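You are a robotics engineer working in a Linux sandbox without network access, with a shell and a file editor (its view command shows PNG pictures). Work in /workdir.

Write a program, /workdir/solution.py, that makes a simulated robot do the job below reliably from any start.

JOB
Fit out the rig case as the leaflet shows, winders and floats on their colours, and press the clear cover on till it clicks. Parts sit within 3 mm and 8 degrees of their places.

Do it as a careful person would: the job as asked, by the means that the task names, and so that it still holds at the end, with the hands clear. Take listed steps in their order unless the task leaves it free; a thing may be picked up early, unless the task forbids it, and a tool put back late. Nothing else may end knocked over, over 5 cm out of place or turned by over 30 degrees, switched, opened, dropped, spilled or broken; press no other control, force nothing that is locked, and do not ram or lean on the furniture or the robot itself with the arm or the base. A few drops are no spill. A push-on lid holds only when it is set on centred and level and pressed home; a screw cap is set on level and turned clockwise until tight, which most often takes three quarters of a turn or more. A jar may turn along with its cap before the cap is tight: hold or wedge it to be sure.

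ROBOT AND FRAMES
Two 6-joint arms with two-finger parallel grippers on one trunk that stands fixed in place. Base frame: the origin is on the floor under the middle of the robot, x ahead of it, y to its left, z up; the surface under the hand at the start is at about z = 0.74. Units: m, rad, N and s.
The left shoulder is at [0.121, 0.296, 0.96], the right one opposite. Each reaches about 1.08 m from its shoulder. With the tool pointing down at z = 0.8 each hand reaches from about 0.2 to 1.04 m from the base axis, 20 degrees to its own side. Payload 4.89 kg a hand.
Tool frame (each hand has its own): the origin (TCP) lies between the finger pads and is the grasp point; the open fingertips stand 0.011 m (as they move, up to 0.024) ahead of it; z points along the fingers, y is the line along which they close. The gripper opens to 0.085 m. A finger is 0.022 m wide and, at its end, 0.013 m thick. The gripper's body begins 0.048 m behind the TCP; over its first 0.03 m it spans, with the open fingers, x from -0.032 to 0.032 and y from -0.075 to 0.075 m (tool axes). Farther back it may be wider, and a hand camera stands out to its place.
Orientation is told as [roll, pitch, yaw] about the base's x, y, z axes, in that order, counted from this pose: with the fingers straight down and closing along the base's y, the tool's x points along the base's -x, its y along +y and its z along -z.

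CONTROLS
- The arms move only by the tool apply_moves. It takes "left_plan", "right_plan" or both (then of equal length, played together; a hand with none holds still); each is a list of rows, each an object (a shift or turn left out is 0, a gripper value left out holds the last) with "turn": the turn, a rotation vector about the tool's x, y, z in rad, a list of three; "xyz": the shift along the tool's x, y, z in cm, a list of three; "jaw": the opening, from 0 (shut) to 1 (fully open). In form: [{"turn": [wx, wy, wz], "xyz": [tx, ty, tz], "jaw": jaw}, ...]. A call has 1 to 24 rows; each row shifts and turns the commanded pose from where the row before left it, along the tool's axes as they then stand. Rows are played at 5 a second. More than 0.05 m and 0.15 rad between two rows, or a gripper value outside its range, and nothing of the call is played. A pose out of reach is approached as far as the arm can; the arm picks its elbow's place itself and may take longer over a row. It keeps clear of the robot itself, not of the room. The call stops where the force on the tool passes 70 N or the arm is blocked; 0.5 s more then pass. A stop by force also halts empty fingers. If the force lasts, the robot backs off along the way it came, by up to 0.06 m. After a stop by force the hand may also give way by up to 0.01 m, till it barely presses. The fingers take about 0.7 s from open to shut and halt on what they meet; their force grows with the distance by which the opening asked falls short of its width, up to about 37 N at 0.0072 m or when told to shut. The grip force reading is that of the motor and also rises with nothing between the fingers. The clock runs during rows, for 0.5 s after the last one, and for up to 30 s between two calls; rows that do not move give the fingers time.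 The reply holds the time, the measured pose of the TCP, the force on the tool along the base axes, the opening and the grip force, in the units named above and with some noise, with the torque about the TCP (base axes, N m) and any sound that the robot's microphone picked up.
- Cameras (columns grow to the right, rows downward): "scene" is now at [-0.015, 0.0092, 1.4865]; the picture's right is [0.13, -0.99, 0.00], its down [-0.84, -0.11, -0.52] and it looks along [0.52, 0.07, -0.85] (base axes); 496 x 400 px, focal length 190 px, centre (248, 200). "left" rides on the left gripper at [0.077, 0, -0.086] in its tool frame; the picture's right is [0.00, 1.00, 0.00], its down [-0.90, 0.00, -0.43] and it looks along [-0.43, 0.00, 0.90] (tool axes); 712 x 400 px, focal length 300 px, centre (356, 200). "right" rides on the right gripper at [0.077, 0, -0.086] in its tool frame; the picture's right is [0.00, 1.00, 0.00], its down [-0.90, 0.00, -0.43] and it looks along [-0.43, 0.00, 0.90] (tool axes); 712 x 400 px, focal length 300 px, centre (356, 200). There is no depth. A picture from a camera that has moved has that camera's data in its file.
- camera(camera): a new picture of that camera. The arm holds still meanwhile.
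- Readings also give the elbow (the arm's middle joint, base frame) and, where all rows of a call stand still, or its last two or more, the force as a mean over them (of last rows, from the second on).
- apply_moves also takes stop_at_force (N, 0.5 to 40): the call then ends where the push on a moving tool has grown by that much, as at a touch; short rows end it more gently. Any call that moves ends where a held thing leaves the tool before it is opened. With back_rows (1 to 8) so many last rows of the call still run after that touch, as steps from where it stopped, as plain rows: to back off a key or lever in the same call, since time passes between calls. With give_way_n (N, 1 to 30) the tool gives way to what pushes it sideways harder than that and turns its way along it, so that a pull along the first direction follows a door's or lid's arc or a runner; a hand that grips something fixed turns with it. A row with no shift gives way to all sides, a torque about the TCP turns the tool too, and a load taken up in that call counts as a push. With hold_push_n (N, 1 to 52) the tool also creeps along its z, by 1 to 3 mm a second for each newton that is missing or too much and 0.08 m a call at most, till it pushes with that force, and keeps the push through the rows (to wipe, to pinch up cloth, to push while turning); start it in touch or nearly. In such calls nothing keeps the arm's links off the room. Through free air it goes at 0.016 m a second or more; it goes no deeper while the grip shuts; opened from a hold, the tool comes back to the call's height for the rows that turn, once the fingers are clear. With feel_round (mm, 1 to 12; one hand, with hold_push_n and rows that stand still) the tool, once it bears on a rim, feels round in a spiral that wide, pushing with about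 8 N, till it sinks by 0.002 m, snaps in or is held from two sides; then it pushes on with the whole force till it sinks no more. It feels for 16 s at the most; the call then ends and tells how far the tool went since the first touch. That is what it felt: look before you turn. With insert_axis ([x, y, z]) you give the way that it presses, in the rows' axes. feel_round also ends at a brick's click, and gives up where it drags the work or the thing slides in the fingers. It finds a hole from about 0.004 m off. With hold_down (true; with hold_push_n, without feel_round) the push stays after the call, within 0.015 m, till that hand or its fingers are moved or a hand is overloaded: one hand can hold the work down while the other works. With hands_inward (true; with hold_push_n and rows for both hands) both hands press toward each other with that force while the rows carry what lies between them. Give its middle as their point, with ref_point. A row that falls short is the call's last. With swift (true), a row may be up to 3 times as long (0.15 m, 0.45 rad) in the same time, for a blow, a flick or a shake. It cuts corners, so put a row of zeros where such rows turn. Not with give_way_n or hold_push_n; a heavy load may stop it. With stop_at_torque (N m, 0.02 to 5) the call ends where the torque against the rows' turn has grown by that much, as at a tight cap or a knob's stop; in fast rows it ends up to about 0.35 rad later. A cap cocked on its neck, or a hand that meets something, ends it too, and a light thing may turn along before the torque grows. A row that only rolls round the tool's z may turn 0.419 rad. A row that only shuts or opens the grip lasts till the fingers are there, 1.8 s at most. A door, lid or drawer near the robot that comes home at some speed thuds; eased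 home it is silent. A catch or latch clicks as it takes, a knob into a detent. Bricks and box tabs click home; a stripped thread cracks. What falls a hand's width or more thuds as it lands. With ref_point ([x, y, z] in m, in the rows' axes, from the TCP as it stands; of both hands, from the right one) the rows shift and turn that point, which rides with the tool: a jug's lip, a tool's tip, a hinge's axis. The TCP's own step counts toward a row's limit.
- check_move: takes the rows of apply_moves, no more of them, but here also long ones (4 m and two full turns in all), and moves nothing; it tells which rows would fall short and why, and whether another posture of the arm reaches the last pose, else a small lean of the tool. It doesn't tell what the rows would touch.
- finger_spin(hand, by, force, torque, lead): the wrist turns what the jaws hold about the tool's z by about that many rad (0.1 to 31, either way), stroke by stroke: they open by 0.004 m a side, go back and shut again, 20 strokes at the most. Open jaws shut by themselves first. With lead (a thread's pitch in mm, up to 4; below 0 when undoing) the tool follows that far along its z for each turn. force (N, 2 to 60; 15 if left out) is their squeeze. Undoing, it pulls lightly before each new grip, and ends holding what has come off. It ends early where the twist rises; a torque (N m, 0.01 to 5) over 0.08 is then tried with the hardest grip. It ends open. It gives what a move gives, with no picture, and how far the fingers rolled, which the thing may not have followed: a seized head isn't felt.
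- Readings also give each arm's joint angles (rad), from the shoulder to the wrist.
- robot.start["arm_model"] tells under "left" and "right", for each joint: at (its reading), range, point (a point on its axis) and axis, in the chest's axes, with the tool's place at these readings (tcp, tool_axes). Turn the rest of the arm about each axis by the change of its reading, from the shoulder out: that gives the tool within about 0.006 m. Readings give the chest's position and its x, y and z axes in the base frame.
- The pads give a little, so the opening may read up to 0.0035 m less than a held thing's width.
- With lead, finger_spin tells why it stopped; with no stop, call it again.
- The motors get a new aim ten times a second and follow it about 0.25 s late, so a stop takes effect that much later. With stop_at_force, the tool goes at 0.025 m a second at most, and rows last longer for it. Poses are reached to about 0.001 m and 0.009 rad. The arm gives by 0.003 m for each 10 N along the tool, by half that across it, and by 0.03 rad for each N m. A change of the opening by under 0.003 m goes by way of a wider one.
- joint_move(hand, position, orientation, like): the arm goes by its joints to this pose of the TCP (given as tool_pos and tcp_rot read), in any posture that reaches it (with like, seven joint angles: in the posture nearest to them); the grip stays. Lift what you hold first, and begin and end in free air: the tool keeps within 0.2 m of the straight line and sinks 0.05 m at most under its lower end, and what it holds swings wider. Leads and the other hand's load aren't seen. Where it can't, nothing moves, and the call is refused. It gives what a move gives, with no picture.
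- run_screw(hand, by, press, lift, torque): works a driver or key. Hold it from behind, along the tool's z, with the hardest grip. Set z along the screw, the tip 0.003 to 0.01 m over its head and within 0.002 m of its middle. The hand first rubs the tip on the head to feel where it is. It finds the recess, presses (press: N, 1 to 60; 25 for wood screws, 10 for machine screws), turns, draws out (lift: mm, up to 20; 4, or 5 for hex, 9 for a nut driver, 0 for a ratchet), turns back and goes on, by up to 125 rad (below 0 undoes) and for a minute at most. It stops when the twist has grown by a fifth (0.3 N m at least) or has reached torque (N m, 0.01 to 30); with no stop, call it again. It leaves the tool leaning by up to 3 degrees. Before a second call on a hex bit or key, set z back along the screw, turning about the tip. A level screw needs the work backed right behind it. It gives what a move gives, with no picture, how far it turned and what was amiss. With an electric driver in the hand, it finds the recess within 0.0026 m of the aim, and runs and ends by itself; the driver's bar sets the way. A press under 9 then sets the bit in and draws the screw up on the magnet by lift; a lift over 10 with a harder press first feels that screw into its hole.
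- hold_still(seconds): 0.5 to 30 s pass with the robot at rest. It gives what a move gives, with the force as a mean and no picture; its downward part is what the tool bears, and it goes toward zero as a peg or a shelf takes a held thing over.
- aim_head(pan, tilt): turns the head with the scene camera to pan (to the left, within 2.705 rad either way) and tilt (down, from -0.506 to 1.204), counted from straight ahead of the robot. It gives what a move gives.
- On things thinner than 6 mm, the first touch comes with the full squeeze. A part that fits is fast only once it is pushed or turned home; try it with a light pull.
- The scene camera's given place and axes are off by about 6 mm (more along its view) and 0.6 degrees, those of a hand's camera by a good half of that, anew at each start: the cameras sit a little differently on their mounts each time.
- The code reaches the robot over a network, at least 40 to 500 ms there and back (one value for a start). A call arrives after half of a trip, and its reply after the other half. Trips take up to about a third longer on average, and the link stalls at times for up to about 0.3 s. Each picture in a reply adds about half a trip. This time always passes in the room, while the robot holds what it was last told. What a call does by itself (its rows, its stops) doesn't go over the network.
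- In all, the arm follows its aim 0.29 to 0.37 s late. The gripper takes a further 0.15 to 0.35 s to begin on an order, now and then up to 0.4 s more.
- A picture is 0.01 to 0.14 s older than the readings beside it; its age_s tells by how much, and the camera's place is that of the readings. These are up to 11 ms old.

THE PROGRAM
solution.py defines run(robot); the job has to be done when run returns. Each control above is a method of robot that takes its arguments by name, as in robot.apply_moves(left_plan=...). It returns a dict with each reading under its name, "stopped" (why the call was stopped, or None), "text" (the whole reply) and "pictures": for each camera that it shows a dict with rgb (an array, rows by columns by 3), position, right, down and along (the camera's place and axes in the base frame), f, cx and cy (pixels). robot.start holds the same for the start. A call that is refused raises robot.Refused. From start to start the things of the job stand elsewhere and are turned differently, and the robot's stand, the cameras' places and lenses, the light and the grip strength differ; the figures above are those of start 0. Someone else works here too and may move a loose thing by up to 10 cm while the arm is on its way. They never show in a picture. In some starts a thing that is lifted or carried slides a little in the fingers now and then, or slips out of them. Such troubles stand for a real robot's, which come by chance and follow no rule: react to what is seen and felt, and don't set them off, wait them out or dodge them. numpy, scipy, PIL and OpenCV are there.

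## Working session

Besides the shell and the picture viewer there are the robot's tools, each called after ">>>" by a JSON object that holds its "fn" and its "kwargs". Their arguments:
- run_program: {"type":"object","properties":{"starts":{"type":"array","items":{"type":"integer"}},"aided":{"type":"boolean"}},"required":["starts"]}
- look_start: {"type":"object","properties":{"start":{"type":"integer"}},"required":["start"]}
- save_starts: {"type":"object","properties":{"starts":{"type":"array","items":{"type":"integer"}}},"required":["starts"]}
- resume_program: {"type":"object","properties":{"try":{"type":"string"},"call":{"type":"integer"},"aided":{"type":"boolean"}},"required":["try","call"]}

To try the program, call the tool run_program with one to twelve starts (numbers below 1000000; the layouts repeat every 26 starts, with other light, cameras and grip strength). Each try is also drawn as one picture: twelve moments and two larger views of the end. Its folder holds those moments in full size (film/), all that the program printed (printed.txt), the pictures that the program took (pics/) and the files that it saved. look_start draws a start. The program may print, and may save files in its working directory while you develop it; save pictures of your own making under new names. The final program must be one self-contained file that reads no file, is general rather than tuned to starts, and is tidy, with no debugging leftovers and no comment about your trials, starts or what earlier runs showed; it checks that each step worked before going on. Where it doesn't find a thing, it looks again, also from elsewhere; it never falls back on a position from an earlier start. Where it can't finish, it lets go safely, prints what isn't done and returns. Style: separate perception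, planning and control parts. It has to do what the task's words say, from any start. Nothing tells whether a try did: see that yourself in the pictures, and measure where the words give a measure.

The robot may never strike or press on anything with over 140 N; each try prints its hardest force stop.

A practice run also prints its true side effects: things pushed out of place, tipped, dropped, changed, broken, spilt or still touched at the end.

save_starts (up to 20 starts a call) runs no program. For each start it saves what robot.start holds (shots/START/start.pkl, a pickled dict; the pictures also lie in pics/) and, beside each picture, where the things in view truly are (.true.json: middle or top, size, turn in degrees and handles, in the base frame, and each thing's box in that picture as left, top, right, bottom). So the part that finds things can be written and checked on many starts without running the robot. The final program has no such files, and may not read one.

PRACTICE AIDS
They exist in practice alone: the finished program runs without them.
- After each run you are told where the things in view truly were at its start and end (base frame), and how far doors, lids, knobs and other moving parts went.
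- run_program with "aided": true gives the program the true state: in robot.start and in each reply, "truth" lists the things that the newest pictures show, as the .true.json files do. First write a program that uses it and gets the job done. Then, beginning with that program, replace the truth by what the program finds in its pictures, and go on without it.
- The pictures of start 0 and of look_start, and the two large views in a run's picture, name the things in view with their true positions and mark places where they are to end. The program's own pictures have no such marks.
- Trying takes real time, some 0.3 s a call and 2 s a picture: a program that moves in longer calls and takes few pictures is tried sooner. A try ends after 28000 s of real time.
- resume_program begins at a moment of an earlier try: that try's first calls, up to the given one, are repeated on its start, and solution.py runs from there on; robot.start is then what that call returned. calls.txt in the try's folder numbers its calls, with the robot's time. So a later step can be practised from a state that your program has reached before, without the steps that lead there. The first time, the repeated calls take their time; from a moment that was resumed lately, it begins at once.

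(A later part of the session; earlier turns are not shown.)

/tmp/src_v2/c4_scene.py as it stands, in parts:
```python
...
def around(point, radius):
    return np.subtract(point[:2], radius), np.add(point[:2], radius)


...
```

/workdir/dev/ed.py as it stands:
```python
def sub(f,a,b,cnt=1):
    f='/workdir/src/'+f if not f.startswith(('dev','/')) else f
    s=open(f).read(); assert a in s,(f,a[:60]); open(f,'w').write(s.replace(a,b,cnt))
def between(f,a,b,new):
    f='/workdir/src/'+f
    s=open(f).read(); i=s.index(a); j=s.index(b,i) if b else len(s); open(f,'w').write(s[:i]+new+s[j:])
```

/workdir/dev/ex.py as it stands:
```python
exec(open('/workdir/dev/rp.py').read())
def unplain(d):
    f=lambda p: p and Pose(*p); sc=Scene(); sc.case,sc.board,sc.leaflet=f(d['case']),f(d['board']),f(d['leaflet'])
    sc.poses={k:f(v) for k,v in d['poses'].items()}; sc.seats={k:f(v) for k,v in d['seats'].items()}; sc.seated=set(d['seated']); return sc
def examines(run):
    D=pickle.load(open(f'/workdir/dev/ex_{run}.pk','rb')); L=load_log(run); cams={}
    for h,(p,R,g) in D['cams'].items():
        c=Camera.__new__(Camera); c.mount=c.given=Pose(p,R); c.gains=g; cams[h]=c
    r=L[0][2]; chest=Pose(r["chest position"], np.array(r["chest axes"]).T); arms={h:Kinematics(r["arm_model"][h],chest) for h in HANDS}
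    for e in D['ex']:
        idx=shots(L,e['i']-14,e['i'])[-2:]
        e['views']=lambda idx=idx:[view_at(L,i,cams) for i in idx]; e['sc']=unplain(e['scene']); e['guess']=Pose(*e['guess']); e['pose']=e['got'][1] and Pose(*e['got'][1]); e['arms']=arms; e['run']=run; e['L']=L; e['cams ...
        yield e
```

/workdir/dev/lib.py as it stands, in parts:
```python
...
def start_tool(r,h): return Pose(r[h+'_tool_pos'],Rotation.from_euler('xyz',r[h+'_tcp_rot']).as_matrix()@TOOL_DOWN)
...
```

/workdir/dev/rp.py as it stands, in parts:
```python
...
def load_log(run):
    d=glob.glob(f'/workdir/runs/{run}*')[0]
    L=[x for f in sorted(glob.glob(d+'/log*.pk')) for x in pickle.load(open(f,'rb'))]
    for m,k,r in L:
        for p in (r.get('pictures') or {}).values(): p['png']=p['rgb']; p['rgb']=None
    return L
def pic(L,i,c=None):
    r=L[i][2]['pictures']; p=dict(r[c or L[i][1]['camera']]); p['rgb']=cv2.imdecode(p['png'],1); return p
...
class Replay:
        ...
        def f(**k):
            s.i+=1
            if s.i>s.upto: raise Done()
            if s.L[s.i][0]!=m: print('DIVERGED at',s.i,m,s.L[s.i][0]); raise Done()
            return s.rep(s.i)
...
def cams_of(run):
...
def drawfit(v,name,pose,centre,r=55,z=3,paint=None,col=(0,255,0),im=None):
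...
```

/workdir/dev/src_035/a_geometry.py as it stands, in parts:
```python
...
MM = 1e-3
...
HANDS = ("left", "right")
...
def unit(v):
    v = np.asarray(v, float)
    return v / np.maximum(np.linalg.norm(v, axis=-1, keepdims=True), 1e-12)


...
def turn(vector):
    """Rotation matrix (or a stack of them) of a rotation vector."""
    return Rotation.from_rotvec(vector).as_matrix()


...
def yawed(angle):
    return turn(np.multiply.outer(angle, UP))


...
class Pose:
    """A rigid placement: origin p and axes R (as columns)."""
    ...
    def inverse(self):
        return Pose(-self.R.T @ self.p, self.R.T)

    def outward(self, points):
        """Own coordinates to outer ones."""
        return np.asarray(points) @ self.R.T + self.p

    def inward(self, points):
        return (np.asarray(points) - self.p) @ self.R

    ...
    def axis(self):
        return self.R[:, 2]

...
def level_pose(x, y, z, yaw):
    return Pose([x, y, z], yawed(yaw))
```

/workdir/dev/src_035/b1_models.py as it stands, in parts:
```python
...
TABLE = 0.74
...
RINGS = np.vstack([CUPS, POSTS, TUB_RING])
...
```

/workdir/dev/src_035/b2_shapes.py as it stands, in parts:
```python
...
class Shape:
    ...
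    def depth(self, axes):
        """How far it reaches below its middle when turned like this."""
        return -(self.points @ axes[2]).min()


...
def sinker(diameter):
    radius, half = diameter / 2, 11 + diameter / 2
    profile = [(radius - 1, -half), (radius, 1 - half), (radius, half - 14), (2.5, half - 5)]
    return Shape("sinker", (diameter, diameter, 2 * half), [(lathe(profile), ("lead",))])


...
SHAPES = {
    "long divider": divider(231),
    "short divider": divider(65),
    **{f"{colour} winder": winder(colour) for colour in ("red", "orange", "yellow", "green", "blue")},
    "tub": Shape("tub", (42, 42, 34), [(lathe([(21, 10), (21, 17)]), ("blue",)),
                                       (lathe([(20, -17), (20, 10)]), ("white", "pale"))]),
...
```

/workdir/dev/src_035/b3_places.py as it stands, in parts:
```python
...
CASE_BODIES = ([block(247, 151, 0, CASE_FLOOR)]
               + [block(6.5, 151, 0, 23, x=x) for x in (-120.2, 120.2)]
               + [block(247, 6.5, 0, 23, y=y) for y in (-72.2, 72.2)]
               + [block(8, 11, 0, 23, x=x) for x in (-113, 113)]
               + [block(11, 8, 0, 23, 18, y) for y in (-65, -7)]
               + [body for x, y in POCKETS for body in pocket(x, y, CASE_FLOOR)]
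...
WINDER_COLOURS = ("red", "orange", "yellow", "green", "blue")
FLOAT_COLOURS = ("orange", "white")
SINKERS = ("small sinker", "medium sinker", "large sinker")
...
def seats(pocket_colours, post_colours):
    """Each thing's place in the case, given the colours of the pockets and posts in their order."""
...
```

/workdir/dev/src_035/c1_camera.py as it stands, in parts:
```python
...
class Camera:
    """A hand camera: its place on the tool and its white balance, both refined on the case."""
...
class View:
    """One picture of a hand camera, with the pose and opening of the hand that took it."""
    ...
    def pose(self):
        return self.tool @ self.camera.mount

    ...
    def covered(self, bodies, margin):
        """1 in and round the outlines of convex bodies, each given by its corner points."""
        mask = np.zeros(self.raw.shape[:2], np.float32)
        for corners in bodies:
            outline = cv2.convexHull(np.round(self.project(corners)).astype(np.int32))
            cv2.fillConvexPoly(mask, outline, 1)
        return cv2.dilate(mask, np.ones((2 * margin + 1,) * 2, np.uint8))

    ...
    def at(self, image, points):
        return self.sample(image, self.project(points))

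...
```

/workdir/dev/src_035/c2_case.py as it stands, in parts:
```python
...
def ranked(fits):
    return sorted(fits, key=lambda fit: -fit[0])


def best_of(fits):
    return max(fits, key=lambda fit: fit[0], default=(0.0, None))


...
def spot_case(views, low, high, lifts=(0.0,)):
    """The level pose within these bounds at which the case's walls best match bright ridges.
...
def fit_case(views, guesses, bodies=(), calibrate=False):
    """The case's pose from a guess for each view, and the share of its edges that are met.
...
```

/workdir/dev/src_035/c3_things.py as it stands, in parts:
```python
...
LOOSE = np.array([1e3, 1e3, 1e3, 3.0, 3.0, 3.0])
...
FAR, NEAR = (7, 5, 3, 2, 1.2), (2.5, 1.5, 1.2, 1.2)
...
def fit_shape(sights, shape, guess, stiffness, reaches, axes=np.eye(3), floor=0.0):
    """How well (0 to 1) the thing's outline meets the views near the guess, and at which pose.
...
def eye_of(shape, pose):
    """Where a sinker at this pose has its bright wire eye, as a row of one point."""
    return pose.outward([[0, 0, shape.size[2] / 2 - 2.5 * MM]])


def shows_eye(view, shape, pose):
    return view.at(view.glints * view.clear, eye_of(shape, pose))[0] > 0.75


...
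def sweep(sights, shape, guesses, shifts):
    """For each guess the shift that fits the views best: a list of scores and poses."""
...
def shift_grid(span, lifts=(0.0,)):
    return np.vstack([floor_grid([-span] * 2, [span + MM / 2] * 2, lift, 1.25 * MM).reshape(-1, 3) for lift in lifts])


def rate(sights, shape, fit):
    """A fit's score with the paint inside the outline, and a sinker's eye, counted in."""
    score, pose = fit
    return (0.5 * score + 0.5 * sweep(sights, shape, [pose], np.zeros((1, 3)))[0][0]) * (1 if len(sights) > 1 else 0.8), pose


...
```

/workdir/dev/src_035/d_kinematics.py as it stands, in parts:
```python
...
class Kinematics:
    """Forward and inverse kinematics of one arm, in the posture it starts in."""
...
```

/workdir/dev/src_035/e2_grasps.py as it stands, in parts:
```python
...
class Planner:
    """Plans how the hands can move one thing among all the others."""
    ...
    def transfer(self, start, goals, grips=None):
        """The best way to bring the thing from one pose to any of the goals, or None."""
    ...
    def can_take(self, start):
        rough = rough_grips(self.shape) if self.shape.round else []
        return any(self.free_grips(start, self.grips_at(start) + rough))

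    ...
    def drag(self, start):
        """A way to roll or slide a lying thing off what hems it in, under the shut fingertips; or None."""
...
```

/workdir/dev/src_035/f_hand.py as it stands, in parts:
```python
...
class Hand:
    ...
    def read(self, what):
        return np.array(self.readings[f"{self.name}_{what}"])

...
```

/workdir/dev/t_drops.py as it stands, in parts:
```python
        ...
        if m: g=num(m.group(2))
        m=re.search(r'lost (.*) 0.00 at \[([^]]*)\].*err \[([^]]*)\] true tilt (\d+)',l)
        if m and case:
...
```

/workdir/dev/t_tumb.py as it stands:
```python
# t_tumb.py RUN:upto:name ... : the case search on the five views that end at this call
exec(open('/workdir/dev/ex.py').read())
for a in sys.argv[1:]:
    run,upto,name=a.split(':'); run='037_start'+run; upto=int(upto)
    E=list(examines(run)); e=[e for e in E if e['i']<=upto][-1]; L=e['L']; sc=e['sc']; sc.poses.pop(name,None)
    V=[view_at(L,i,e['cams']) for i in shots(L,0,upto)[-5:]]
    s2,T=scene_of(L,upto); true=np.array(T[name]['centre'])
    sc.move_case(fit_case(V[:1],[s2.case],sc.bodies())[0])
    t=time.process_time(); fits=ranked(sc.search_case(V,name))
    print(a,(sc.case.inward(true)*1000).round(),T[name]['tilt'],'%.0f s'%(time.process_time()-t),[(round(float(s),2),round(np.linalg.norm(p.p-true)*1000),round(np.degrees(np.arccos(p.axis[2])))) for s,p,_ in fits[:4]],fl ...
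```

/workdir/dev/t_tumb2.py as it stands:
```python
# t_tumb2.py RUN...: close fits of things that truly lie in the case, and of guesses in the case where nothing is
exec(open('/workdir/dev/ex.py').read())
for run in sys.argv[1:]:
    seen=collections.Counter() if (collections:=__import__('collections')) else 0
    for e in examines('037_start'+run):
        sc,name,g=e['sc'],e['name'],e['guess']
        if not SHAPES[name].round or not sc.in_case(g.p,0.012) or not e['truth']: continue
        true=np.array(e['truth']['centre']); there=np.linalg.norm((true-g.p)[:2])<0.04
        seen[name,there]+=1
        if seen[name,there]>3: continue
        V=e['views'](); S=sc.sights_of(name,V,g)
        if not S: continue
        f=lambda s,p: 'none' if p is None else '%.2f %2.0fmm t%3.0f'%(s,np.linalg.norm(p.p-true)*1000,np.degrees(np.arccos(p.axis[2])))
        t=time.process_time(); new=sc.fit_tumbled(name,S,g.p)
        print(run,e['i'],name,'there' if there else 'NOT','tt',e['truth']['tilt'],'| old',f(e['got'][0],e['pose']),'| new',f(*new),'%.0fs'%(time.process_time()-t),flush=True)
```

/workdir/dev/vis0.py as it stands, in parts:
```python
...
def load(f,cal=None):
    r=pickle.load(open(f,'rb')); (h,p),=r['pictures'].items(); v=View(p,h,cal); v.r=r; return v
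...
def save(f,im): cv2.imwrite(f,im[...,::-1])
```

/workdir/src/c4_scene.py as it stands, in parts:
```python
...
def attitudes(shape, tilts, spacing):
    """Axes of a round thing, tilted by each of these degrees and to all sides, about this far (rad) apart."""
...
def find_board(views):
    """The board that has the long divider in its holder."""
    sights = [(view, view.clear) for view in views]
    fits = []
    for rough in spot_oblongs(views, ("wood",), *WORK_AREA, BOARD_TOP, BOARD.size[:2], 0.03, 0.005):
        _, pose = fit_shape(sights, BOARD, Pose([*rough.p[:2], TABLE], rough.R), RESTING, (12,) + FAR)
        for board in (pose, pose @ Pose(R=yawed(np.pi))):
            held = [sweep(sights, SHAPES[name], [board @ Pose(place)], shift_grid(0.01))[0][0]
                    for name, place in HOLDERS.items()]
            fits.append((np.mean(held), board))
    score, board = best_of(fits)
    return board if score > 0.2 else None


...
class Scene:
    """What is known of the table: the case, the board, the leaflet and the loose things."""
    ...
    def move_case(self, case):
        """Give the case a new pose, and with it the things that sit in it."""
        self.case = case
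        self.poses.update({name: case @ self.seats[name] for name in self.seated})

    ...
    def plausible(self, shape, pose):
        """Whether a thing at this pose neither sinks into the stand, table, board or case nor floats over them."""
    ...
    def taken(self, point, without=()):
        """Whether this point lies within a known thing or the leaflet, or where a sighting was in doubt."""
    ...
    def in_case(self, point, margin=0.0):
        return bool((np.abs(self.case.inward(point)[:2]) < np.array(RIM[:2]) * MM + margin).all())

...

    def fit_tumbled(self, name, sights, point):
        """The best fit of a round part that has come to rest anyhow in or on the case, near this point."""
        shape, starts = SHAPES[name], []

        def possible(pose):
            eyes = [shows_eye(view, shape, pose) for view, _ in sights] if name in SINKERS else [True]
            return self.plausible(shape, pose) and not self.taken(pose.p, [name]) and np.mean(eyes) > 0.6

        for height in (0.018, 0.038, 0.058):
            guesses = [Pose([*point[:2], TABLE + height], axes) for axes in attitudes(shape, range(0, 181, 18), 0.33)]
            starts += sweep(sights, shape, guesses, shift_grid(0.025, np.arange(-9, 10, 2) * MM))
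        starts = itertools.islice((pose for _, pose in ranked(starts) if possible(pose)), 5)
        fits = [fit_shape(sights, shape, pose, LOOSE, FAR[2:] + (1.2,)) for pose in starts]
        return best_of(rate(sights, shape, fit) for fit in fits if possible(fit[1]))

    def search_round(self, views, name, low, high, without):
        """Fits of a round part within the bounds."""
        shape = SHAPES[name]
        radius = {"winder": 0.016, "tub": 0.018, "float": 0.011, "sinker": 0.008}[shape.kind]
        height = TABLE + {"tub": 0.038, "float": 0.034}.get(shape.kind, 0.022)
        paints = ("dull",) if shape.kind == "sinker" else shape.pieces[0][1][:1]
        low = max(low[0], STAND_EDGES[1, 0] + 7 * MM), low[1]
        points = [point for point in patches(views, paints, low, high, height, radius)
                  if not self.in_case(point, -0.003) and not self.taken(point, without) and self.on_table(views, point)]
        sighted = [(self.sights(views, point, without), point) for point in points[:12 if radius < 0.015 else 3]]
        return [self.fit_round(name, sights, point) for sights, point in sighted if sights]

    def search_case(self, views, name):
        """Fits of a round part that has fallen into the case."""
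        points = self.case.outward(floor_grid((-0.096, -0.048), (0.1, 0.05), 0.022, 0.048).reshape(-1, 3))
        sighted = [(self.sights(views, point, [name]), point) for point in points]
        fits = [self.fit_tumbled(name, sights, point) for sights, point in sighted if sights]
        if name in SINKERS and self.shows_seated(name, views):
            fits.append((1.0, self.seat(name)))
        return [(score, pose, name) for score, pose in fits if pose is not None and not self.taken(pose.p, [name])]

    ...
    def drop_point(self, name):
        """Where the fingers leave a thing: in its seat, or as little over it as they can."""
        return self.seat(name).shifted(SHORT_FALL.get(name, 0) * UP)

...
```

```bash
cd /workdir && cat > /tmp/e4.py <<'EOF'
exec(open('/workdir/dev/ed.py').read())
between('c4_scene.py','''    def fit_tumbled(''','''    def search_round(''','''    def sights_down_to(self, name, views, point):
        """Like sights, for a point in the case: masked is what stands higher than the point."""
        level = point[2] + 4 * MM
        bodies = [np.maximum(body, [-np.inf, -np.inf, level]) for body in
                  [*map(self.case.outward, CASE_BODIES), *self.bodies([name])] if body[:, 2].max() > level]
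        return [(view, view.clear * (1 - view.covered(bodies, 1))) for view, _ in self.sights(views, point, self.poses)]

    def fit_tumbled(self, name, views, point):
        """The best fit of a round part that has come to rest anyhow in or on the case, near this point."""
        shape, starts = SHAPES[name], []

        def possible(pose):
            return self.plausible(shape, pose) and not self.taken(pose.p, [name])

        def fitted(guess):
            sights = self.sights_down_to(name, views, guess.p)
            return rate(sights, shape, fit_shape(sights, shape, guess, LOOSE, FAR[2:] + (1.2,))) if sights else (0.0, guess)

        for height in TABLE + np.array([0.018, 0.038, 0.058]):
            middle = np.array([*point[:2], height])
            if sights := self.sights_down_to(name, views, middle):
                guesses = [Pose(middle, axes) for axes in attitudes(shape, range(0, 181, 18), 0.33)]
                starts += sweep(sights, shape, guesses, shift_grid(0.025, np.arange(-9, 10, 2) * MM))
        fits = map(fitted, itertools.islice((pose for _, pose in ranked(starts) if possible(pose)), 8))
        return best_of(fit for fit in fits if possible(fit[1]))

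''')
sub('c4_scene.py','''        sighted = [(self.sights(views, point, [name]), point) for point in points]
        fits = [self.fit_tumbled(name, sights, point) for sights, point in sighted if sights]
''','''        fits = [self.fit_tumbled(name, views, point) for point in points]
''')
sub('/workdir/dev/t_tumb2.py','sc.fit_tumbled(name,S,g.p)','sc.fit_tumbled(name,V,g.p)')
sub('/workdir/dev/t_tumb2.py',"'%.0fs'%","new[1] and name in SINKERS and [round(float(v.at(v.glints*v.clear,eye_of(SHAPES[name],new[1]))[0]),1) for v in V] or '','%.0fs'%")
EOF
python3 /tmp/e4.py; python3 dev/t_tumb2.py 347 348 > /tmp/a.txt 2>&1 & python3 dev/t_tumb2.py 349 354 > /tmp/b.txt 2>&1; wait; cat /tmp/a.txt /tmp/b.txt
```

```text
347 241 yellow winder there tt 0 | old 0.73  1mm t 90 | new 0.44 27mm t 72  2s
347 280 green winder there tt 0 | old 0.69  1mm t 91 | new 0.74  1mm t 91  1s
347 356 tub there tt 114 | old 0.56  4mm t123 | new 0.62  1mm t116  3s
347 362 tub there tt 114 | old 0.61  2mm t115 | new 0.61  2mm t115  3s
347 382 tub there tt 114 | old 0.70  2mm t115 | new 0.71  2mm t115  3s
347 458 small sinker there tt 90 | old none | new 0.55 25mm t 18 [1.0, 0.0] 2s
347 497 small sinker NOT tt 90 | old 0.27 111mm t 90 | new 0.45 88mm t125 [0.9, 0.8] 2s
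347 541 small sinker there tt 90 | old none | new 0.51 28mm t 18 [0.2, 1.0] 2s
347 547 small sinker NOT tt 90 | old none | new 0.51 46mm t 16 [0.2, 0.1] 3s
347 553 small sinker there tt 90 | old 0.46  1mm t 90 | new 0.56 25mm t 17 [0.3, 1.0] 3s
347 644 small sinker NOT tt 90 | old none | new 0.54 47mm t 18 [0.1, 0.2] 2s
347 931 white float there tt 90 | old 0.25  1mm t 90 | new 0.28 11mm t 31  2s
347 963 white float there tt 90 | old 0.45 16mm t149 | new 0.43  6mm t 34  3s
347 1064 white float there tt 90 | old 0.41 16mm t149 | new 0.39  6mm t103  3s
348 280 green winder NOT tt 128 | old 0.00 55mm t 92 | new 0.24 84mm t 52  2s
348 546 medium sinker there tt 55 | old 0.57  1mm t 54 | new 0.46  1mm t 59 [1.0, 0.9] 2s
348 1489 orange float NOT tt 90 | old 0.03 109mm t  2 | new 0.20 131mm t 92  2s
348 1631 small sinker there tt 0 | old 0.60  0mm t  0 | new 0.42  2mm t154 [0.9, 0.3] 2s
348 1692 green winder there tt 90 | old 0.80  1mm t  1 | new 0.85  1mm t  1  2s
348 1708 green winder there tt 90 | old 0.20  6mm t 29 | new 0.78  1mm t  1  2s
348 1738 green winder there tt 90 | old 0.75  1mm t 27 | new 0.86  1mm t  2  1s
349 368 blue winder NOT tt 91 | old 0.13 47mm t 87 | new 0.27 54mm t 58  1s
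349 891 large sinker there tt 60 | old none | new 0.63  1mm t 56 [1.0, 1.0] 2s
349 965 large sinker NOT tt 60 | old none | new 0.46 61mm t161 [0.0, 0.3] 2s
349 971 large sinker NOT tt 60 | old none | new 0.48 61mm t162 [0.1, 0.2] 2s
349 977 large sinker NOT tt 60 | old none | new 0.46 62mm t141 [0.1, 1.0] 2s
349 1043 white float NOT tt 90 | old 0.07 61mm t  1 | new 0.15 91mm t 51  2s
349 1267 orange winder there tt 4 | old 0.62  2mm t 84 | new 0.67  1mm t 93  1s
354 190 red winder there tt 90 | old 0.20 28mm t 95 | new 0.82  1mm t  1  1s
354 1278 medium sinker there tt 90 | old none | new 0.49 34mm t 26 [0.3, 0.1] 2s
354 1364 medium sinker NOT tt 90 | old none | new 0.50 54mm t 23 [0.5, 0.1] 2s
354 1370 medium sinker NOT tt 90 | old none | new 0.53 53mm t 24 [0.6, 0.0] 2s
354 1376 medium sinker there tt 90 | old none | new 0.50 30mm t 21 [0.8, 0.0] 3s
354 1431 orange float there tt 43 | old 0.65  8mm t159 | new 0.68  9mm t137  2s
354 1578 medium sinker there tt 90 | old none | new 0.45 29mm t 18 [1.0, 0.1] 2s
354 1692 orange float there tt 43 | old 0.66  8mm t159 | new 0.70  8mm t133  2s
354 1759 red winder there tt 92 | old 0.75  1mm t  5 | new 0.86  1mm t  2  2s
354 1994 orange float there tt 43 | old 0.66  8mm t157 | new 0.69  9mm t134  2s
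```

```bash
cd /workdir && cat > /tmp/e5.py <<'EOF'
exec(open('/workdir/dev/ed.py').read())
sub('c4_scene.py','''            return self.plausible(shape, pose) and not self.taken(pose.p, [name])

        def fitted''','''            eyes = sum(shows_eye(view, shape, pose) for view in views) if name in SINKERS else len(views)
            return eyes >= 0.6 * len(views) and self.plausible(shape, pose) and not self.taken(pose.p, [name])

        def fitted''')
sub('/workdir/dev/t_tumb2.py',"if not SHAPES[name].round or","if SHAPES[name].kind not in os.environ.get('K','winder tub sinker float') or")
sub('/workdir/dev/t_tumb2.py',"seen[name,there]>3","seen[name,there]>5")
EOF
python3 /tmp/e5.py; export K=sinker; python3 dev/t_tumb2.py 347 348 > /tmp/a.txt 2>&1 & python3 dev/t_tumb2.py 349 354 > /tmp/b.txt 2>&1; wait; cat /tmp/a.txt /tmp/b.txt
```

```text
347 458 small sinker there tt 90 | old none | new 0.43  4mm t106 [1.0, 1.0] 3s
347 497 small sinker NOT tt 90 | old 0.27 111mm t 90 | new 0.45 88mm t125 [0.9, 0.8] 2s
347 541 small sinker there tt 90 | old none | new 0.42  3mm t112 [1.0, 1.0] 3s
347 547 small sinker NOT tt 90 | old none | new 0.32 27mm t144 [1.0, 0.9] 3s
347 553 small sinker there tt 90 | old 0.46  1mm t 90 | new 0.43  3mm t106 [1.0, 1.0] 2s
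347 559 small sinker there tt 90 | old none | new 0.46  6mm t 78 [1.0, 1.0] 3s
347 644 small sinker NOT tt 90 | old none | new 0.32 29mm t144 [1.0, 1.0] 2s
347 650 small sinker there tt 90 | old 0.57 34mm t 14 | new 0.51 34mm t 14 [1.0, 1.0] 3s
347 806 small sinker NOT tt 90 | old none | new 0.37 81mm t165 [1.0, 1.0] 2s
347 812 small sinker NOT tt 90 | old none | new 0.36 60mm t 69 [1.0, 0.9] 2s
348 546 medium sinker there tt 55 | old 0.57  1mm t 54 | new 0.46  1mm t 59 [1.0, 0.9] 2s
348 1631 small sinker there tt 0 | old 0.60  0mm t  0 | new 0.41  6mm t  9 [1.0, 0.9] 2s
349 891 large sinker there tt 60 | old none | new 0.63  1mm t 56 [1.0, 1.0] 3s
349 965 large sinker NOT tt 60 | old none | new 0.46 60mm t 19 [0.9, 0.8] 2s
349 971 large sinker NOT tt 60 | old none | new 0.47 60mm t 19 [0.8, 1.0] 2s
349 977 large sinker NOT tt 60 | old none | new 0.40 58mm t 98 [1.0, 1.0] 3s
349 1233 large sinker NOT tt 60 | old none | new 0.42 95mm t 73 [0.9, 0.9] 2s
349 1239 large sinker NOT tt 60 | old none | new 0.37 55mm t110 [0.9, 0.9] 3s
354 1278 medium sinker there tt 90 | old none | new 0.39 29mm t108 [1.0, 0.9] 2s
354 1364 medium sinker NOT tt 90 | old none | new 0.41 53mm t 53 [1.0, 1.0] 2s
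354 1370 medium sinker NOT tt 90 | old none | new 0.40 67mm t 72 [0.9, 1.0] 2s
354 1376 medium sinker there tt 90 | old none | new 0.44  9mm t110 [1.0, 1.0] 2s
354 1578 medium sinker there tt 90 | old none | new 0.40  4mm t 74 [0.9, 1.0] 2s
354 1584 medium sinker there tt 90 | old 0.48  0mm t 90 | new 0.38  4mm t 92 [1.0, 1.0] 2s
354 1590 medium sinker there tt 90 | old none | new 0.41  4mm t 80 [1.0, 1.0] 2s
```

```bash
cd /workdir && cat > /tmp/e6.py <<'EOF'
exec(open('/workdir/dev/ed.py').read())
between('c4_scene.py','''    def sights_down_to(''','''    def fit_tumbled(''','''    def sights_down_to(self, name, views, point):
        """Like sights, for a point in the case. Masked is what stands higher, and all that can pass for a sinker."""
        level = point[2] + 4 * MM
        walls = [self.case.outward(body) for body in CASE_BODIES[1:]]
        bodies = [np.maximum(body, [-np.inf, -np.inf, level]) for body in walls + self.bodies([name])
                  if body[:, 2].max() > level]
        if name in SINKERS:
            bodies += walls + self.bodies(set(SHAPES) - set(SINKERS) | {name})
        return [(view, view.clear * (1 - view.covered(bodies, 2))) for view, _ in self.sights(views, point, self.poses)]

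''')
EOF
python3 /tmp/e6.py; export K=sinker; python3 dev/t_tumb2.py 347 348 > /tmp/a.txt 2>&1 & python3 dev/t_tumb2.py 349 354 > /tmp/b.txt 2>&1; wait; cat /tmp/a.txt /tmp/b.txt
```

```text
347 458 small sinker there tt 90 | old none | new 0.42  8mm t126 [1.0, 1.0] 4s
347 497 small sinker NOT tt 90 | old 0.27 111mm t 90 | new none  3s
347 541 small sinker there tt 90 | old none | new 0.43  6mm t112 [1.0, 1.0] 3s
347 547 small sinker NOT tt 90 | old none | new 0.34 29mm t109 [1.0, 1.0] 3s
347 553 small sinker there tt 90 | old 0.46  1mm t 90 | new 0.44  6mm t 80 [1.0, 1.0] 3s
347 559 small sinker there tt 90 | old none | new 0.46  6mm t 80 [1.0, 1.0] 3s
347 644 small sinker NOT tt 90 | old none | new 0.35 29mm t 94 [1.0, 1.0] 3s
347 650 small sinker there tt 90 | old 0.57 34mm t 14 | new 0.41 11mm t123 [1.0, 1.0] 3s
347 806 small sinker NOT tt 90 | old none | new 0.35 11mm t149 [1.0, 1.0] 3s
347 812 small sinker NOT tt 90 | old none | new 0.27 29mm t123 [1.0, 1.0] 3s
348 546 medium sinker there tt 55 | old 0.57  1mm t 54 | new 0.30 16mm t119 [1.0, 1.0] 3s
348 1631 small sinker there tt 0 | old 0.60  0mm t  0 | new none  2s
349 891 large sinker there tt 60 | old none | new 0.54  9mm t109 [1.0, 0.9] 3s
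349 965 large sinker NOT tt 60 | old none | new none  2s
349 971 large sinker NOT tt 60 | old none | new none  2s
349 977 large sinker NOT tt 60 | old none | new none  3s
349 1233 large sinker NOT tt 60 | old none | new none  3s
349 1239 large sinker NOT tt 60 | old none | new none  3s
354 1278 medium sinker there tt 90 | old none | new 0.27 36mm t 92 [0.8, 1.0] 3s
354 1364 medium sinker NOT tt 90 | old none | new 0.29 35mm t114 [1.0, 1.0] 3s
354 1370 medium sinker NOT tt 90 | old none | new 0.27 23mm t141 [1.0, 1.0] 4s
354 1376 medium sinker there tt 90 | old none | new 0.43 13mm t111 [1.0, 1.0] 4s
354 1578 medium sinker there tt 90 | old none | new 0.45  5mm t104 [1.0, 1.0] 4s
354 1584 medium sinker there tt 90 | old 0.48  0mm t 90 | new 0.40  1mm t 73 [1.0, 1.0] 2s
354 1590 medium sinker there tt 90 | old none | new 0.41  7mm t116 [1.0, 0.9] 3s
```

```bash
cd /workdir && cat > dev/t_access.py <<'EOF'
# how many things lying on the case's floor can be taken, with and without seated neighbours
exec(open('/workdir/dev/ex.py').read())
name=sys.argv[1]; rng=np.random.default_rng(1); shape=SHAPES[name]
e=list(examines('037_start348'))[-1]; sc=e['sc']; order=list(SHAPES)
sc.seated=set(order[:order.index(name)]); sc.poses={'cover':sc.poses['cover']}; sc.move_case(sc.case)
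dense=np.vstack([p+s*(q-p) for pts,_ in shape.pieces for p,q in [(pts,np.roll(pts,40,0)),(pts,pts*[0,0,1])] for s in (0,.33,.66)])
def free(pose):
    P=sc.case.inward(pose.outward(dense))/MM
    if (np.abs(P[:,0])>116.8).any() or (P[:,1]<-69).any() or (P[:,1]>-2).any() or (np.abs(P[:,0]-18)<2).any(): return False
    if (P[:,0]<18).any() and (P[:,0]>18).any(): return False
    return not any(((np.hypot(P[:,0]-x,P[:,1]-y)<r)&(P[:,2]<top)).any() for x,y,top,r in RINGS)
n=0
while n<int(sys.argv[2]):
    axes=yawed(rng.uniform(0,6.28))@turn([0,np.pi/2,0])
    pose=sc.case@Pose([rng.uniform(-.11,.015) if name in SINKERS else rng.uniform(.02,.11),rng.uniform(-.065,-.005),.005+shape.depth(axes)],axes)
    if not free(pose): continue
    n+=1; sc.poses[name]=pose; res=[]; t=time.process_time()
    for without in ([],['long divider'],['long divider','short divider'],list(sc.seated)):
        pl=Planner({'right':e['arms']['right']},sc,name,without); res.append(pl.can_take(pose))
        if not without: d=pl.drag(pose) is not None
        if res[-1]: break
    print(name,(sc.case.inward(pose.p)*1000).round(),round(np.degrees(np.arctan2(*(pose.axis@sc.case.R)[1::-1]))),res,'drag',d,'%.0fs'%(time.process_time()-t),flush=True)
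EOF
(timeout 280 python3 dev/t_access.py "small sinker" 8; timeout 280 python3 dev/t_access.py "large sinker" 6) > /tmp/a.txt 2>&1 & (timeout 280 python3 dev/t_access.py "medium sinker" 8;  timeout 280 python3 dev/t_access.py "white float" 8) > /tmp/b.txt 2>&1; wait; cat /tmp/a.txt /tmp/b.txt
```

```text
small sinker [-30. -14.  12.] 22 [False, False, False, False] drag False 7s
small sinker [-26. -10.  12.] 9 [False, False, False, True] drag False 7s
small sinker [-83. -57.  12.] 176 [False, False, False, False] drag False 6s
small sinker [-77. -14.  12.] -1 [False, False, False, False] drag False 6s
small sinker [-53. -15.  12.] -12 [False, False, False, False] drag False 7s
small sinker [  5. -25.  12.] -68 [False, False, False, False] drag False 7s
small sinker [-74. -18.  12.] 7 [False, False, False, False] drag False 8s
small sinker [-51. -13.  12.] 174 [False, False, False, False] drag False 8s
large sinker [-77. -14.  16.] -1 [False, False, False, False] drag False 8s
large sinker [-82. -19.  16.] -15 [False, False, False, False] drag False 8s
large sinker [-91. -16.  16.] 3 [False, False, False, False] drag False 7s
large sinker [-87. -15.  16.] 169 [False, False, False, False] drag False 8s
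large sinker [-73. -15.  16.] -177 [False, False, False, True] drag False 10s
large sinker [-57. -14.  16.] 2 [False, True] drag False 3s
medium sinker [-30. -14.  14.] 22 [False, False, False, False] drag False 7s
medium sinker [-77. -14.  14.] -1 [False, False, False, False] drag False 7s
medium sinker [-51. -13.  14.] 174 [False, False, False, False] drag False 7s
medium sinker [-93. -17.  14.] 14 [False, False, False, False] drag False 7s
medium sinker [-51. -16.  14.] -4 [False, False, False, True] drag False 6s
medium sinker [-82. -16.  14.] -179 [False, False, False, False] drag False 7s
medium sinker [-60. -15.  14.] 177 [False, True] drag False 4s
medium sinker [-11. -13.  14.] 163 [False, False, True] drag False 6s
white float [ 70. -32.  17.] 100 [False, False, False, False] drag False 7s
white float [ 61. -15.  17.] -12 [False, False, False, True] drag False 9s
white float [ 86. -15.  17.] -7 [False, False, False, False] drag False 8s
white float [ 66. -21.  17.] 2 [False, False, False, True] drag False 6s
white float [ 81. -17.  17.] 174 [False, False, False, True] drag False 7s
white float [ 81. -18.  17.] -161 [False, False, False, False] drag False 8s
white float [ 78. -15.  17.] -165 [False, False, False, True] drag False 7s
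white float [ 62. -16.  17.] -4 [False, False, False, True] drag False 6s
```

```bash
cd /workdir && sed -n 126,162p runs/037_start347/log.txt | grep -v "case case" | sed -E 's/ +/ /g; s/true tilt/tt/' | cut -c1-140; echo; sed -n 316,335p runs/037_start349/log.txt | grep -v "case case" | sed -E 's/ +/ /g; s/true tilt/tt/' | cut -c1-140
```

```text
 [349] lost tub 0.00 at [ 384.5 -375.9 874.8] tilt 178.8 yaw 140.2 | err [ 14.5 24.1 104.8] tt 114 yaw 38.0
tub: dropped for practice
 [356] examine tub 0.56 at [ 369. -398.9 773.7] tilt 122.8 yaw 99.4 | err [-1. 1.1 3.7] tt 114 yaw 38.0
 [362] examine tub 0.61 at [ 369.7 -400. 772. ] tilt 115.4 yaw 66.2 | err [-0.3 -0. 2. ] tt 114 yaw 38.0
 plan right 22.2 10.466666666666667 refused 0
 [370] confirm tub 0.54 at [ 369.4 -400.7 770.2] tilt 115.7 yaw 61.8 | err [-0.6 -0.7 0.2] tt 114 yaw 38.0
 width 0.0399 0.042 34.6
tub: the grip had the wrong width
 [382] examine tub 0.70 at [ 369.4 -400. 771.7] tilt 115.3 yaw 66.9 | err [ 0.4 -0. 1.7] tt 114 yaw 38.0
 plan right 24.6 10.466666666666667 refused 0
 [388] confirm tub 0.55 at [ 370.2 -400.3 771.1] tilt 115.2 yaw 57.4 | err [ 1.2 -0.3 1.1] tt 114 yaw 38.0
 width 0.04 0.042 34.7
tub: the grip had the wrong width
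 [401] examine tub 0.70 at [ 368.9 -400.5 771.4] tilt 114.9 yaw 76.2 | err [-0.1 -0.5 1.4] tt 113 yaw 39.0
tub: the fingers can't get at it
 [407] examine tub 0.71 at [ 368.9 -400.4 771.7] tilt 115.0 yaw 91.6 | err [-0.1 -0.4 1.7] tt 113 yaw 39.0
 plan right 22.1 10.466666666666667 refused 0
 [413] confirm tub 0.55 at [ 368.1 -401.2 769.3] tilt 115.3 yaw 77.9 | err [-0.9 -1.2 -0.7] tt 113 yaw 39.0
 width 0.0397 0.042 34.8
tub: the grip had the wrong width
 [424] examine tub 0.71 at [ 368.7 -400.9 771.2] tilt 115.2 yaw 141.4 | err [ 0.7 -0.9 1.2] tt 113 yaw 40.0
tub: the fingers can't get at it
 [430] examine tub 0.71 at [ 368.3 -400.9 771.3] tilt 115.0 yaw 148.5 | err [ 0.3 -0.9 1.3] tt 113 yaw 40.0
tub: the fingers can't get at it
 [436] examine small sinker 0.74 at [392. -71.1 767. ] tilt 0.0 yaw -1.9 | err [ 0. -0.1 -0. ] tt 0 yaw 23.0
 [436] rival medium sinker 0.26 at [392.1 -74.5 769. ] tilt 0.0 yaw -26.1 | err [-202.9 -102.5 9. ] tt 0 yaw -92.0
 [436] rival large sinker 0.21 at [382.8 -71.5 775. ] tilt 133.3 yaw -155.7 | err [-235.2 -254.5 13. ] tt 0 yaw -62.0
 plan right 3.8 0.0 refused 0
 [442] confirm small sinker 0.46 at [392. -71.8 767. ] tilt 0.0 yaw -4.5 | err [ 0. -0.8 -0. ] tt 0 yaw 23.0
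 width 0.0141 0.014 35.1

 [1036] lost white float 0.00 at [ 396.2 -268.5 876.7] tilt 166.9 yaw 94.2 | err [-45.8 -37.5 123.7] tt 90 yaw -148.0
white float: dropped for practice
 [1043] examine white float 0.07 at [ 396.9 -270.9 760. ] tilt 1.5 yaw -90.0 | err [-45.1 -39.9 7. ] tt 90 yaw -148.0
 [1052] sighted white float 0.57 at [ 440.9 -230.2 752.4] tilt 90.0 yaw -97.5 | err [-1.1 0.8 -0.6] tt 90 yaw -148.0
 [1058] examine white float 0.56 at [ 442. -230.8 752.4] tilt 90.0 yaw 132.4 | err [ 0. 0.2 -0.6] tt 90 yaw -148.0
 plan left 31.6 0.0 refused 0
 drag [ 0.17 -0.76 -0.26] [-7.65 18.48 0. ]
 dragged [-7.13 15.74 1.54] [ 0.3 -2.2 2.9]
 [1074] examine white float 0.55 at [ 439.2 -221.2 752.4] tilt 90.0 yaw -81.0 | err [ 0.2 0.8 -0.6] tt 90 yaw -148.0
white float: the fingers can't get at it
 [1080] seated? long divider 0.78 at [ 340.3 -320. 766. ] tilt 0.0 yaw -88.1 | err [-0.7 1. -0. ] tt 2 yaw -88.0
 [1080] seated? short divider 0.92 at [ 306.9 -339.9 766. ] tilt 0.0 yaw 2.1 | err [-0.1 0.1 0. ] tt 0 yaw 2.0
 [1080] seated? red winder 0.57 at [ 374.3 -223.1 771. ] tilt 90.0 yaw 94.3 | err [ 0.3 -0.1 -0. ] tt 0 yaw 92.0
 [1080] seated? orange winder 0.43 at [ 376.8 -254.4 771. ] tilt 90.0 yaw -91.4 | err [0.8 1.6 0. ] tt 4 yaw -88.0
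 [1080] seated? yellow winder 0.67 at [ 378.1 -292.8 771. ] tilt 90.0 yaw 92.4 | err [ 1.1 -0.8 0. ] tt 4 yaw -88.0
 [1080] seated? green winder 0.83 at [ 377.9 -324.6 771. ] tilt 90.0 yaw 92.7 | err [-0.1 0.4 0. ] tt 0 yaw 93.0
```

```bash
cd /workdir && ls dev/ex_*330* dev/ex_*114* 2>/dev/null; python3 - <<'EOF'
s=open('/workdir/dev/t_access.py').read()
a=s.index("    for without in (")
s=s[:a]+'''    gap=lambda o: np.linalg.norm((np.clip(sc.poses[o].inward(pose.p),-SHAPES[o].size/2,SHAPES[o].size/2)-sc.poses[o].inward(pose.p)))
    near=sorted((o for o in sc.seated if gap(o)<0.05),key=gap)[:4]
    ok=lambda w: Planner({'right':e['arms']['right']},sc,name,w).can_take(pose)
    if ok([]): res='free'
    elif not ok(near): res='never'
    else:
        res=list(near)
        for o in near[::-1]:
            if ok([x for x in res if x!=o]): res.remove(o)
    print(name,(sc.case.inward(pose.p)*1000).round(),round(np.degrees(np.arctan2(*(pose.axis@sc.case.R)[1::-1]))),res,'%.0fs'%(time.process_time()-t),flush=True)
'''
s=s.replace("rng.uniform(-.11,.015) if name in SINKERS else rng.uniform(.02,.11)","rng.uniform(*eval(sys.argv[3]))")
open('/workdir/dev/t_access2.py','w').write(s)
EOF
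(timeout 280 python3 dev/t_access2.py "orange float" 10 .02,.11; timeout 280 python3 dev/t_access2.py "orange float" 6 -.11,.015) > /tmp/a.txt 2>&1 & (timeout 280 python3 dev/t_access2.py "white float" 10 .02,.11) > /tmp/b.txt 2>&1; wait; cat /tmp/a.txt /tmp/b.txt
```

```text
dev/ex_033_start330.pk
orange float [ 70. -32.  17.] 100 never 4s
orange float [ 61. -15.  17.] -12 ['long divider', 'tub'] 10s
orange float [ 86. -15.  17.] -7 never 4s
orange float [ 66. -21.  17.] 2 ['long divider'] 4s
orange float [ 81. -17.  17.] 174 ['long divider'] 7s
orange float [ 81. -18.  17.] -161 never 3s
orange float [ 78. -15.  17.] -165 ['long divider'] 7s
orange float [ 62. -16.  17.] -4 ['long divider', 'blue winder'] 8s
orange float [ 88. -14.  17.] -4 never 4s
orange float [ 70. -56.  17.] 10 never 4s
orange float [-30. -15.  17.] -165 never 4s
orange float [-45. -15.  17.] -11 never 4s
orange float [-32. -15.  17.] -168 never 4s
orange float [-30. -15.  17.] 177 ['long divider'] 10s
orange float [-43. -14.  17.] -15 never 4s
orange float [-83. -15.  17.] -13 never 3s
white float [ 70. -32.  17.] 100 never 3s
white float [ 61. -15.  17.] -12 ['orange float', 'long divider', 'tub'] 10s
white float [ 86. -15.  17.] -7 never 3s
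white float [ 66. -21.  17.] 2 ['orange float', 'long divider'] 5s
white float [ 81. -17.  17.] 174 ['long divider', 'orange float'] 9s
white float [ 81. -18.  17.] -161 never 3s
white float [ 78. -15.  17.] -165 ['long divider', 'orange float'] 8s
white float [ 62. -16.  17.] -4 ['orange float', 'long divider', 'blue winder'] 10s
white float [ 88. -14.  17.] -4 never 3s
white float [ 70. -56.  17.] 10 never 4s
```

```bash
cd /workdir && cat > dev/t_access3.py <<'EOF'
exec(open('/workdir/dev/ex.py').read())
for a in sys.argv[1:]:
    run,at,name=a.split(':'); E=[e for e in examines(run) if e['name']==name]; e=min(E,key=lambda e:abs(e['i']-int(at))); sc=e['sc']
    s,pose=best_of([(e['got'][0],e['pose']),sc.fit_tumbled(name,e['views'](),e['guess'].p)]) if sc.in_case(e['guess'].p) else (e['got'][0],e['pose'])
    sc.poses[name]=pose
    gap=lambda o: np.linalg.norm((np.clip(sc.poses[o].inward(pose.p),-SHAPES[o].size/2,SHAPES[o].size/2)-sc.poses[o].inward(pose.p)))
    near=sorted((o for o in sc.seated if gap(o)<0.06),key=gap)[:5]
    ok=lambda w: Planner(e['arms'],sc,name,w).can_take(pose)
    if ok([]): res='free'
    elif not ok(near): res='never'
    else: res=[o for o in near if ok([o])] or 'several'
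    print(a,e['i'],round(float(s),2),((pose.p-e['truth']['centre'])*1000).round(),near,res,flush=True)
EOF
python3 dev/t_access3.py "037_start354:1431:orange float" "037_start349:1074:white float" "037_start348:1738:green winder" > /tmp/a.txt 2>&1 & python3 dev/t_access3.py "033_start330:9999:white float" "037_start349:891:large sinker" "037_start347:382:tub" > /tmp/b.txt 2>&1; wait; cat /tmp/a.txt /tmp/b.txt
```

```text
037_start354:1431:orange float 1431 0.67 [ 1. -6.  7.] ['short divider', 'long divider', 'large sinker', 'green winder', 'yellow winder'] ['long divider']
037_start349:1074:white float 1074 0.55 [ 0.  1. -1.] ['red winder', 'orange winder'] never
037_start348:1738:green winder 1738 0.85 [-0.  0. -0.] ['large sinker', 'long divider', 'small sinker', 'orange winder', 'yellow winder'] ['large sinker', 'long divider', 'small sinker']
033_start330:9999:white float 526 0.58 [-1. -1.  1.] ['small sinker', 'medium sinker', 'long divider'] free
037_start349:891:large sinker 891 0.54 [ 3. -6.  5.] ['yellow winder', 'long divider', 'orange winder', 'green winder', 'medium sinker'] free
037_start347:382:tub 382 0.71 [ 0. -0.  2.] ['long divider', 'blue winder'] free
```

```bash
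cd /workdir && cat > /tmp/e7.py <<'EOF'
exec(open('/workdir/dev/ed.py').read())
between('c4_scene.py','''    def sights_down_to(''','''    def fit_tumbled(''','''    def sights_down_to(self, name, views, point):
        """Like sights, for a point in the case: all that stands higher than the point is masked."""
        level = point[2] + 4 * MM
        bodies = [np.maximum(body, [-np.inf, -np.inf, level]) for body in
                  [*map(self.case.outward, CASE_BODIES), *self.bodies([name])] if body[:, 2].max() > level]
        return [(view, view.clear * (1 - view.covered(bodies, 1))) for view, _ in self.sights(views, point, self.poses)]

''')
EOF
python3 /tmp/e7.py; cat > dev/t_363.py <<'EOF'
exec(open('/workdir/dev/rp.py').read()); import json
from PIL import Image
cams=cams_of('037_start363'); L=load_log('037_start363'); r=L[0][2]
given={h:Camera(pic(L,0,h),start_tool(r,h)).given for h in HANDS}
fs=sorted(glob.glob('/workdir/runs/036_start363/pics/*t.png'),key=lambda f:int(f.split('/')[-1].split('_')[0]))
def view(f):
    j=json.load(open(f[:-4]+'.json')); h=f[:-4].split('_')[-1]
    R=Rotation.from_matrix(np.column_stack([j['right'],j['down'],j['along']])).as_matrix()
    v=View({**j,'rgb':np.array(Image.open(f).convert('RGB'))},cams[h],Pose(j['position'],R)@given[h].inverse(),0.03); v.n=int(f.split('/')[-1].split('_')[0]); return v
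case=level_pose(0.413,-0.213,TABLE,np.radians(96))
meta=[(f,json.load(open(f[:-4]+'.json'))) for f in fs]
cal=[k for k,(f,j) in enumerate(meta) if abs(np.linalg.norm(np.array(j['position'])-case.p)-0.235)<0.025 and np.dot(unit(case.p-j['position']),j['along'])>0.9]
runs=[k for k in cal if all(k+d in cal for d in range(5)) and k-1 not in cal]
print([meta[k][0].split('/')[-1] for k in runs])
sc=Scene(); sc.board=level_pose(0.52,0.195,TABLE,-np.pi/2); sc.seats=seats(WINDER_COLOURS,FLOAT_COLOURS); name='large sinker'
for k in runs[2:4]:
    V=[view(fs[k+d]) for d in range(5)]
    sc.seated=set(list(SHAPES)[:10]); sc.poses={}; sc.move_case(fit_case(V[:1],[spot_case(V[:1],*around(case.p,0.03))])[0])
    t=time.process_time(); fits=ranked(sc.search_case(V,name))
    print(V[0].n,'%.0f s'%(time.process_time()-t),[(round(float(s),2),(sc.case.inward(p.p)*1000).round(),round(np.degrees(np.arccos(p.axis[2])))) for s,p,_ in fits[:4]],flush=True)
    if k==runs[2]:
        Image.fromarray(np.hstack([drawfit(v,name,fits[0][1],fits[0][1].p,60,2) for v in V])).save('/workdir/v/a.png')
        sc.poses[name]=fits[0][1]
        chest=Pose(r["chest position"], np.array(r["chest axes"]).T); arms={h:Kinematics(r["arm_model"][h],chest) for h in HANDS}
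        pl=Planner(arms,sc,name); print('take',pl.can_take(fits[0][1]),'direct',pl.transfer(fits[0][1],[sc.drop_point(name)]) is not None)
EOF
python3 dev/t_363.py > /tmp/a.txt 2>&1 & python3 dev/t_tumb.py "349:959:large sinker" "349:394:blue winder" "348:304:tub" "348:304:large sinker" > /tmp/b.txt 2>&1; wait; cat /tmp/a.txt /tmp/b.txt
```

```text
['013_right.png', '045_left.png', '613_left.png', '817_right.png', '890_right.png', '977_left.png', '1043_right.png', '1131_right.png', '1218_right.png', '1307_right.png', '1565_right.png']
   eye large sinker [False, False, False, False, False]
613 85 s [(0.24, array([-82., -33.,  39.]), 164), (0.19, array([-72., -20.,  23.]), 99), (0.19, array([-72., -45.,  48.]), 96), (0.16, array([-64., -21.,  49.]), 96)]
take True direct False
   eye large sinker [False, False, False, False, False]
817 82 s [(0.34, array([-18., -36.,  19.]), 126), (0.31, array([-68., -42.,  29.]), 110), (0.25, array([-83., -38.,  36.]), 144), (0.24, array([-41., -21.,  20.]), 91)]
   eye large sinker [False, False, False, False, False]
349:959:large sinker [-38.   8.  55.] 60 88 s [(0.47, 1, 58), (0.31, 58, 112), (0.29, 37, 178), (0.22, 62, 89)]
349:394:blue winder [58. 64. 32.] 91 50 s [(0.84, 1, 1), (0.25, 150, 55), (0.23, 44, 89), (0.23, 149, 54)]
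348:304:tub [-279.  -69.   26.] 0 88 s [(0.26, 374, 149), (0.23, 369, 159), (0.17, 318, 69), (0.16, 310, 109)]
   eye large sinker [False, False, False, False, False]
348:304:large sinker [-534.  -54.   22.] 0 73 s [(0.32, 480, 165), (0.31, 619, 98), (0.31, 615, 116), (0.3, 516, 131)]
```

View /workdir/v/a.png

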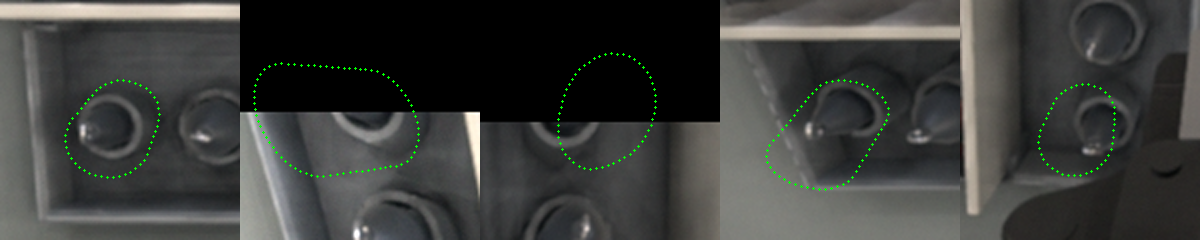

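```bash
cd /workdir && python3 - <<'EOF'
s=open('/workdir/dev/t_363.py').read(); s=s[:s.index('for k in runs[2:4]')]
s+='''
rows=[]
for k in runs[2:5]:
    V=[view(fs[k+d]) for d in range(5)]
    sc.seated=set(list(SHAPES)[:10]); sc.poses={}; sc.move_case(fit_case(V[:1],[spot_case(V[:1],*around(case.p,0.03))])[0])
    p=sc.case.outward([0.109,-0.06,0.03]); sc_,pose=sc.fit_tumbled(name,V,sc.case.outward([0.096,-0.048,0.03]))
    print(V[0].n,sc_,pose and (sc.case.inward(pose.p)*1000).round())
    rows.append(np.hstack([drawfit(v,name,pose,p,60,2) for v in V]))
Image.fromarray(np.vstack(rows)).save('/workdir/v/a.png')
'''
open('/workdir/dev/t_363b.py','w').write(s)
EOF
python3 dev/t_363b.py
```

```text
['013_right.png', '045_left.png', '613_left.png', '817_right.png', '890_right.png', '977_left.png', '1043_right.png', '1131_right.png', '1218_right.png', '1307_right.png', '1565_right.png']
613 0.0 None
817 0.0 None
890 0.0 None
```

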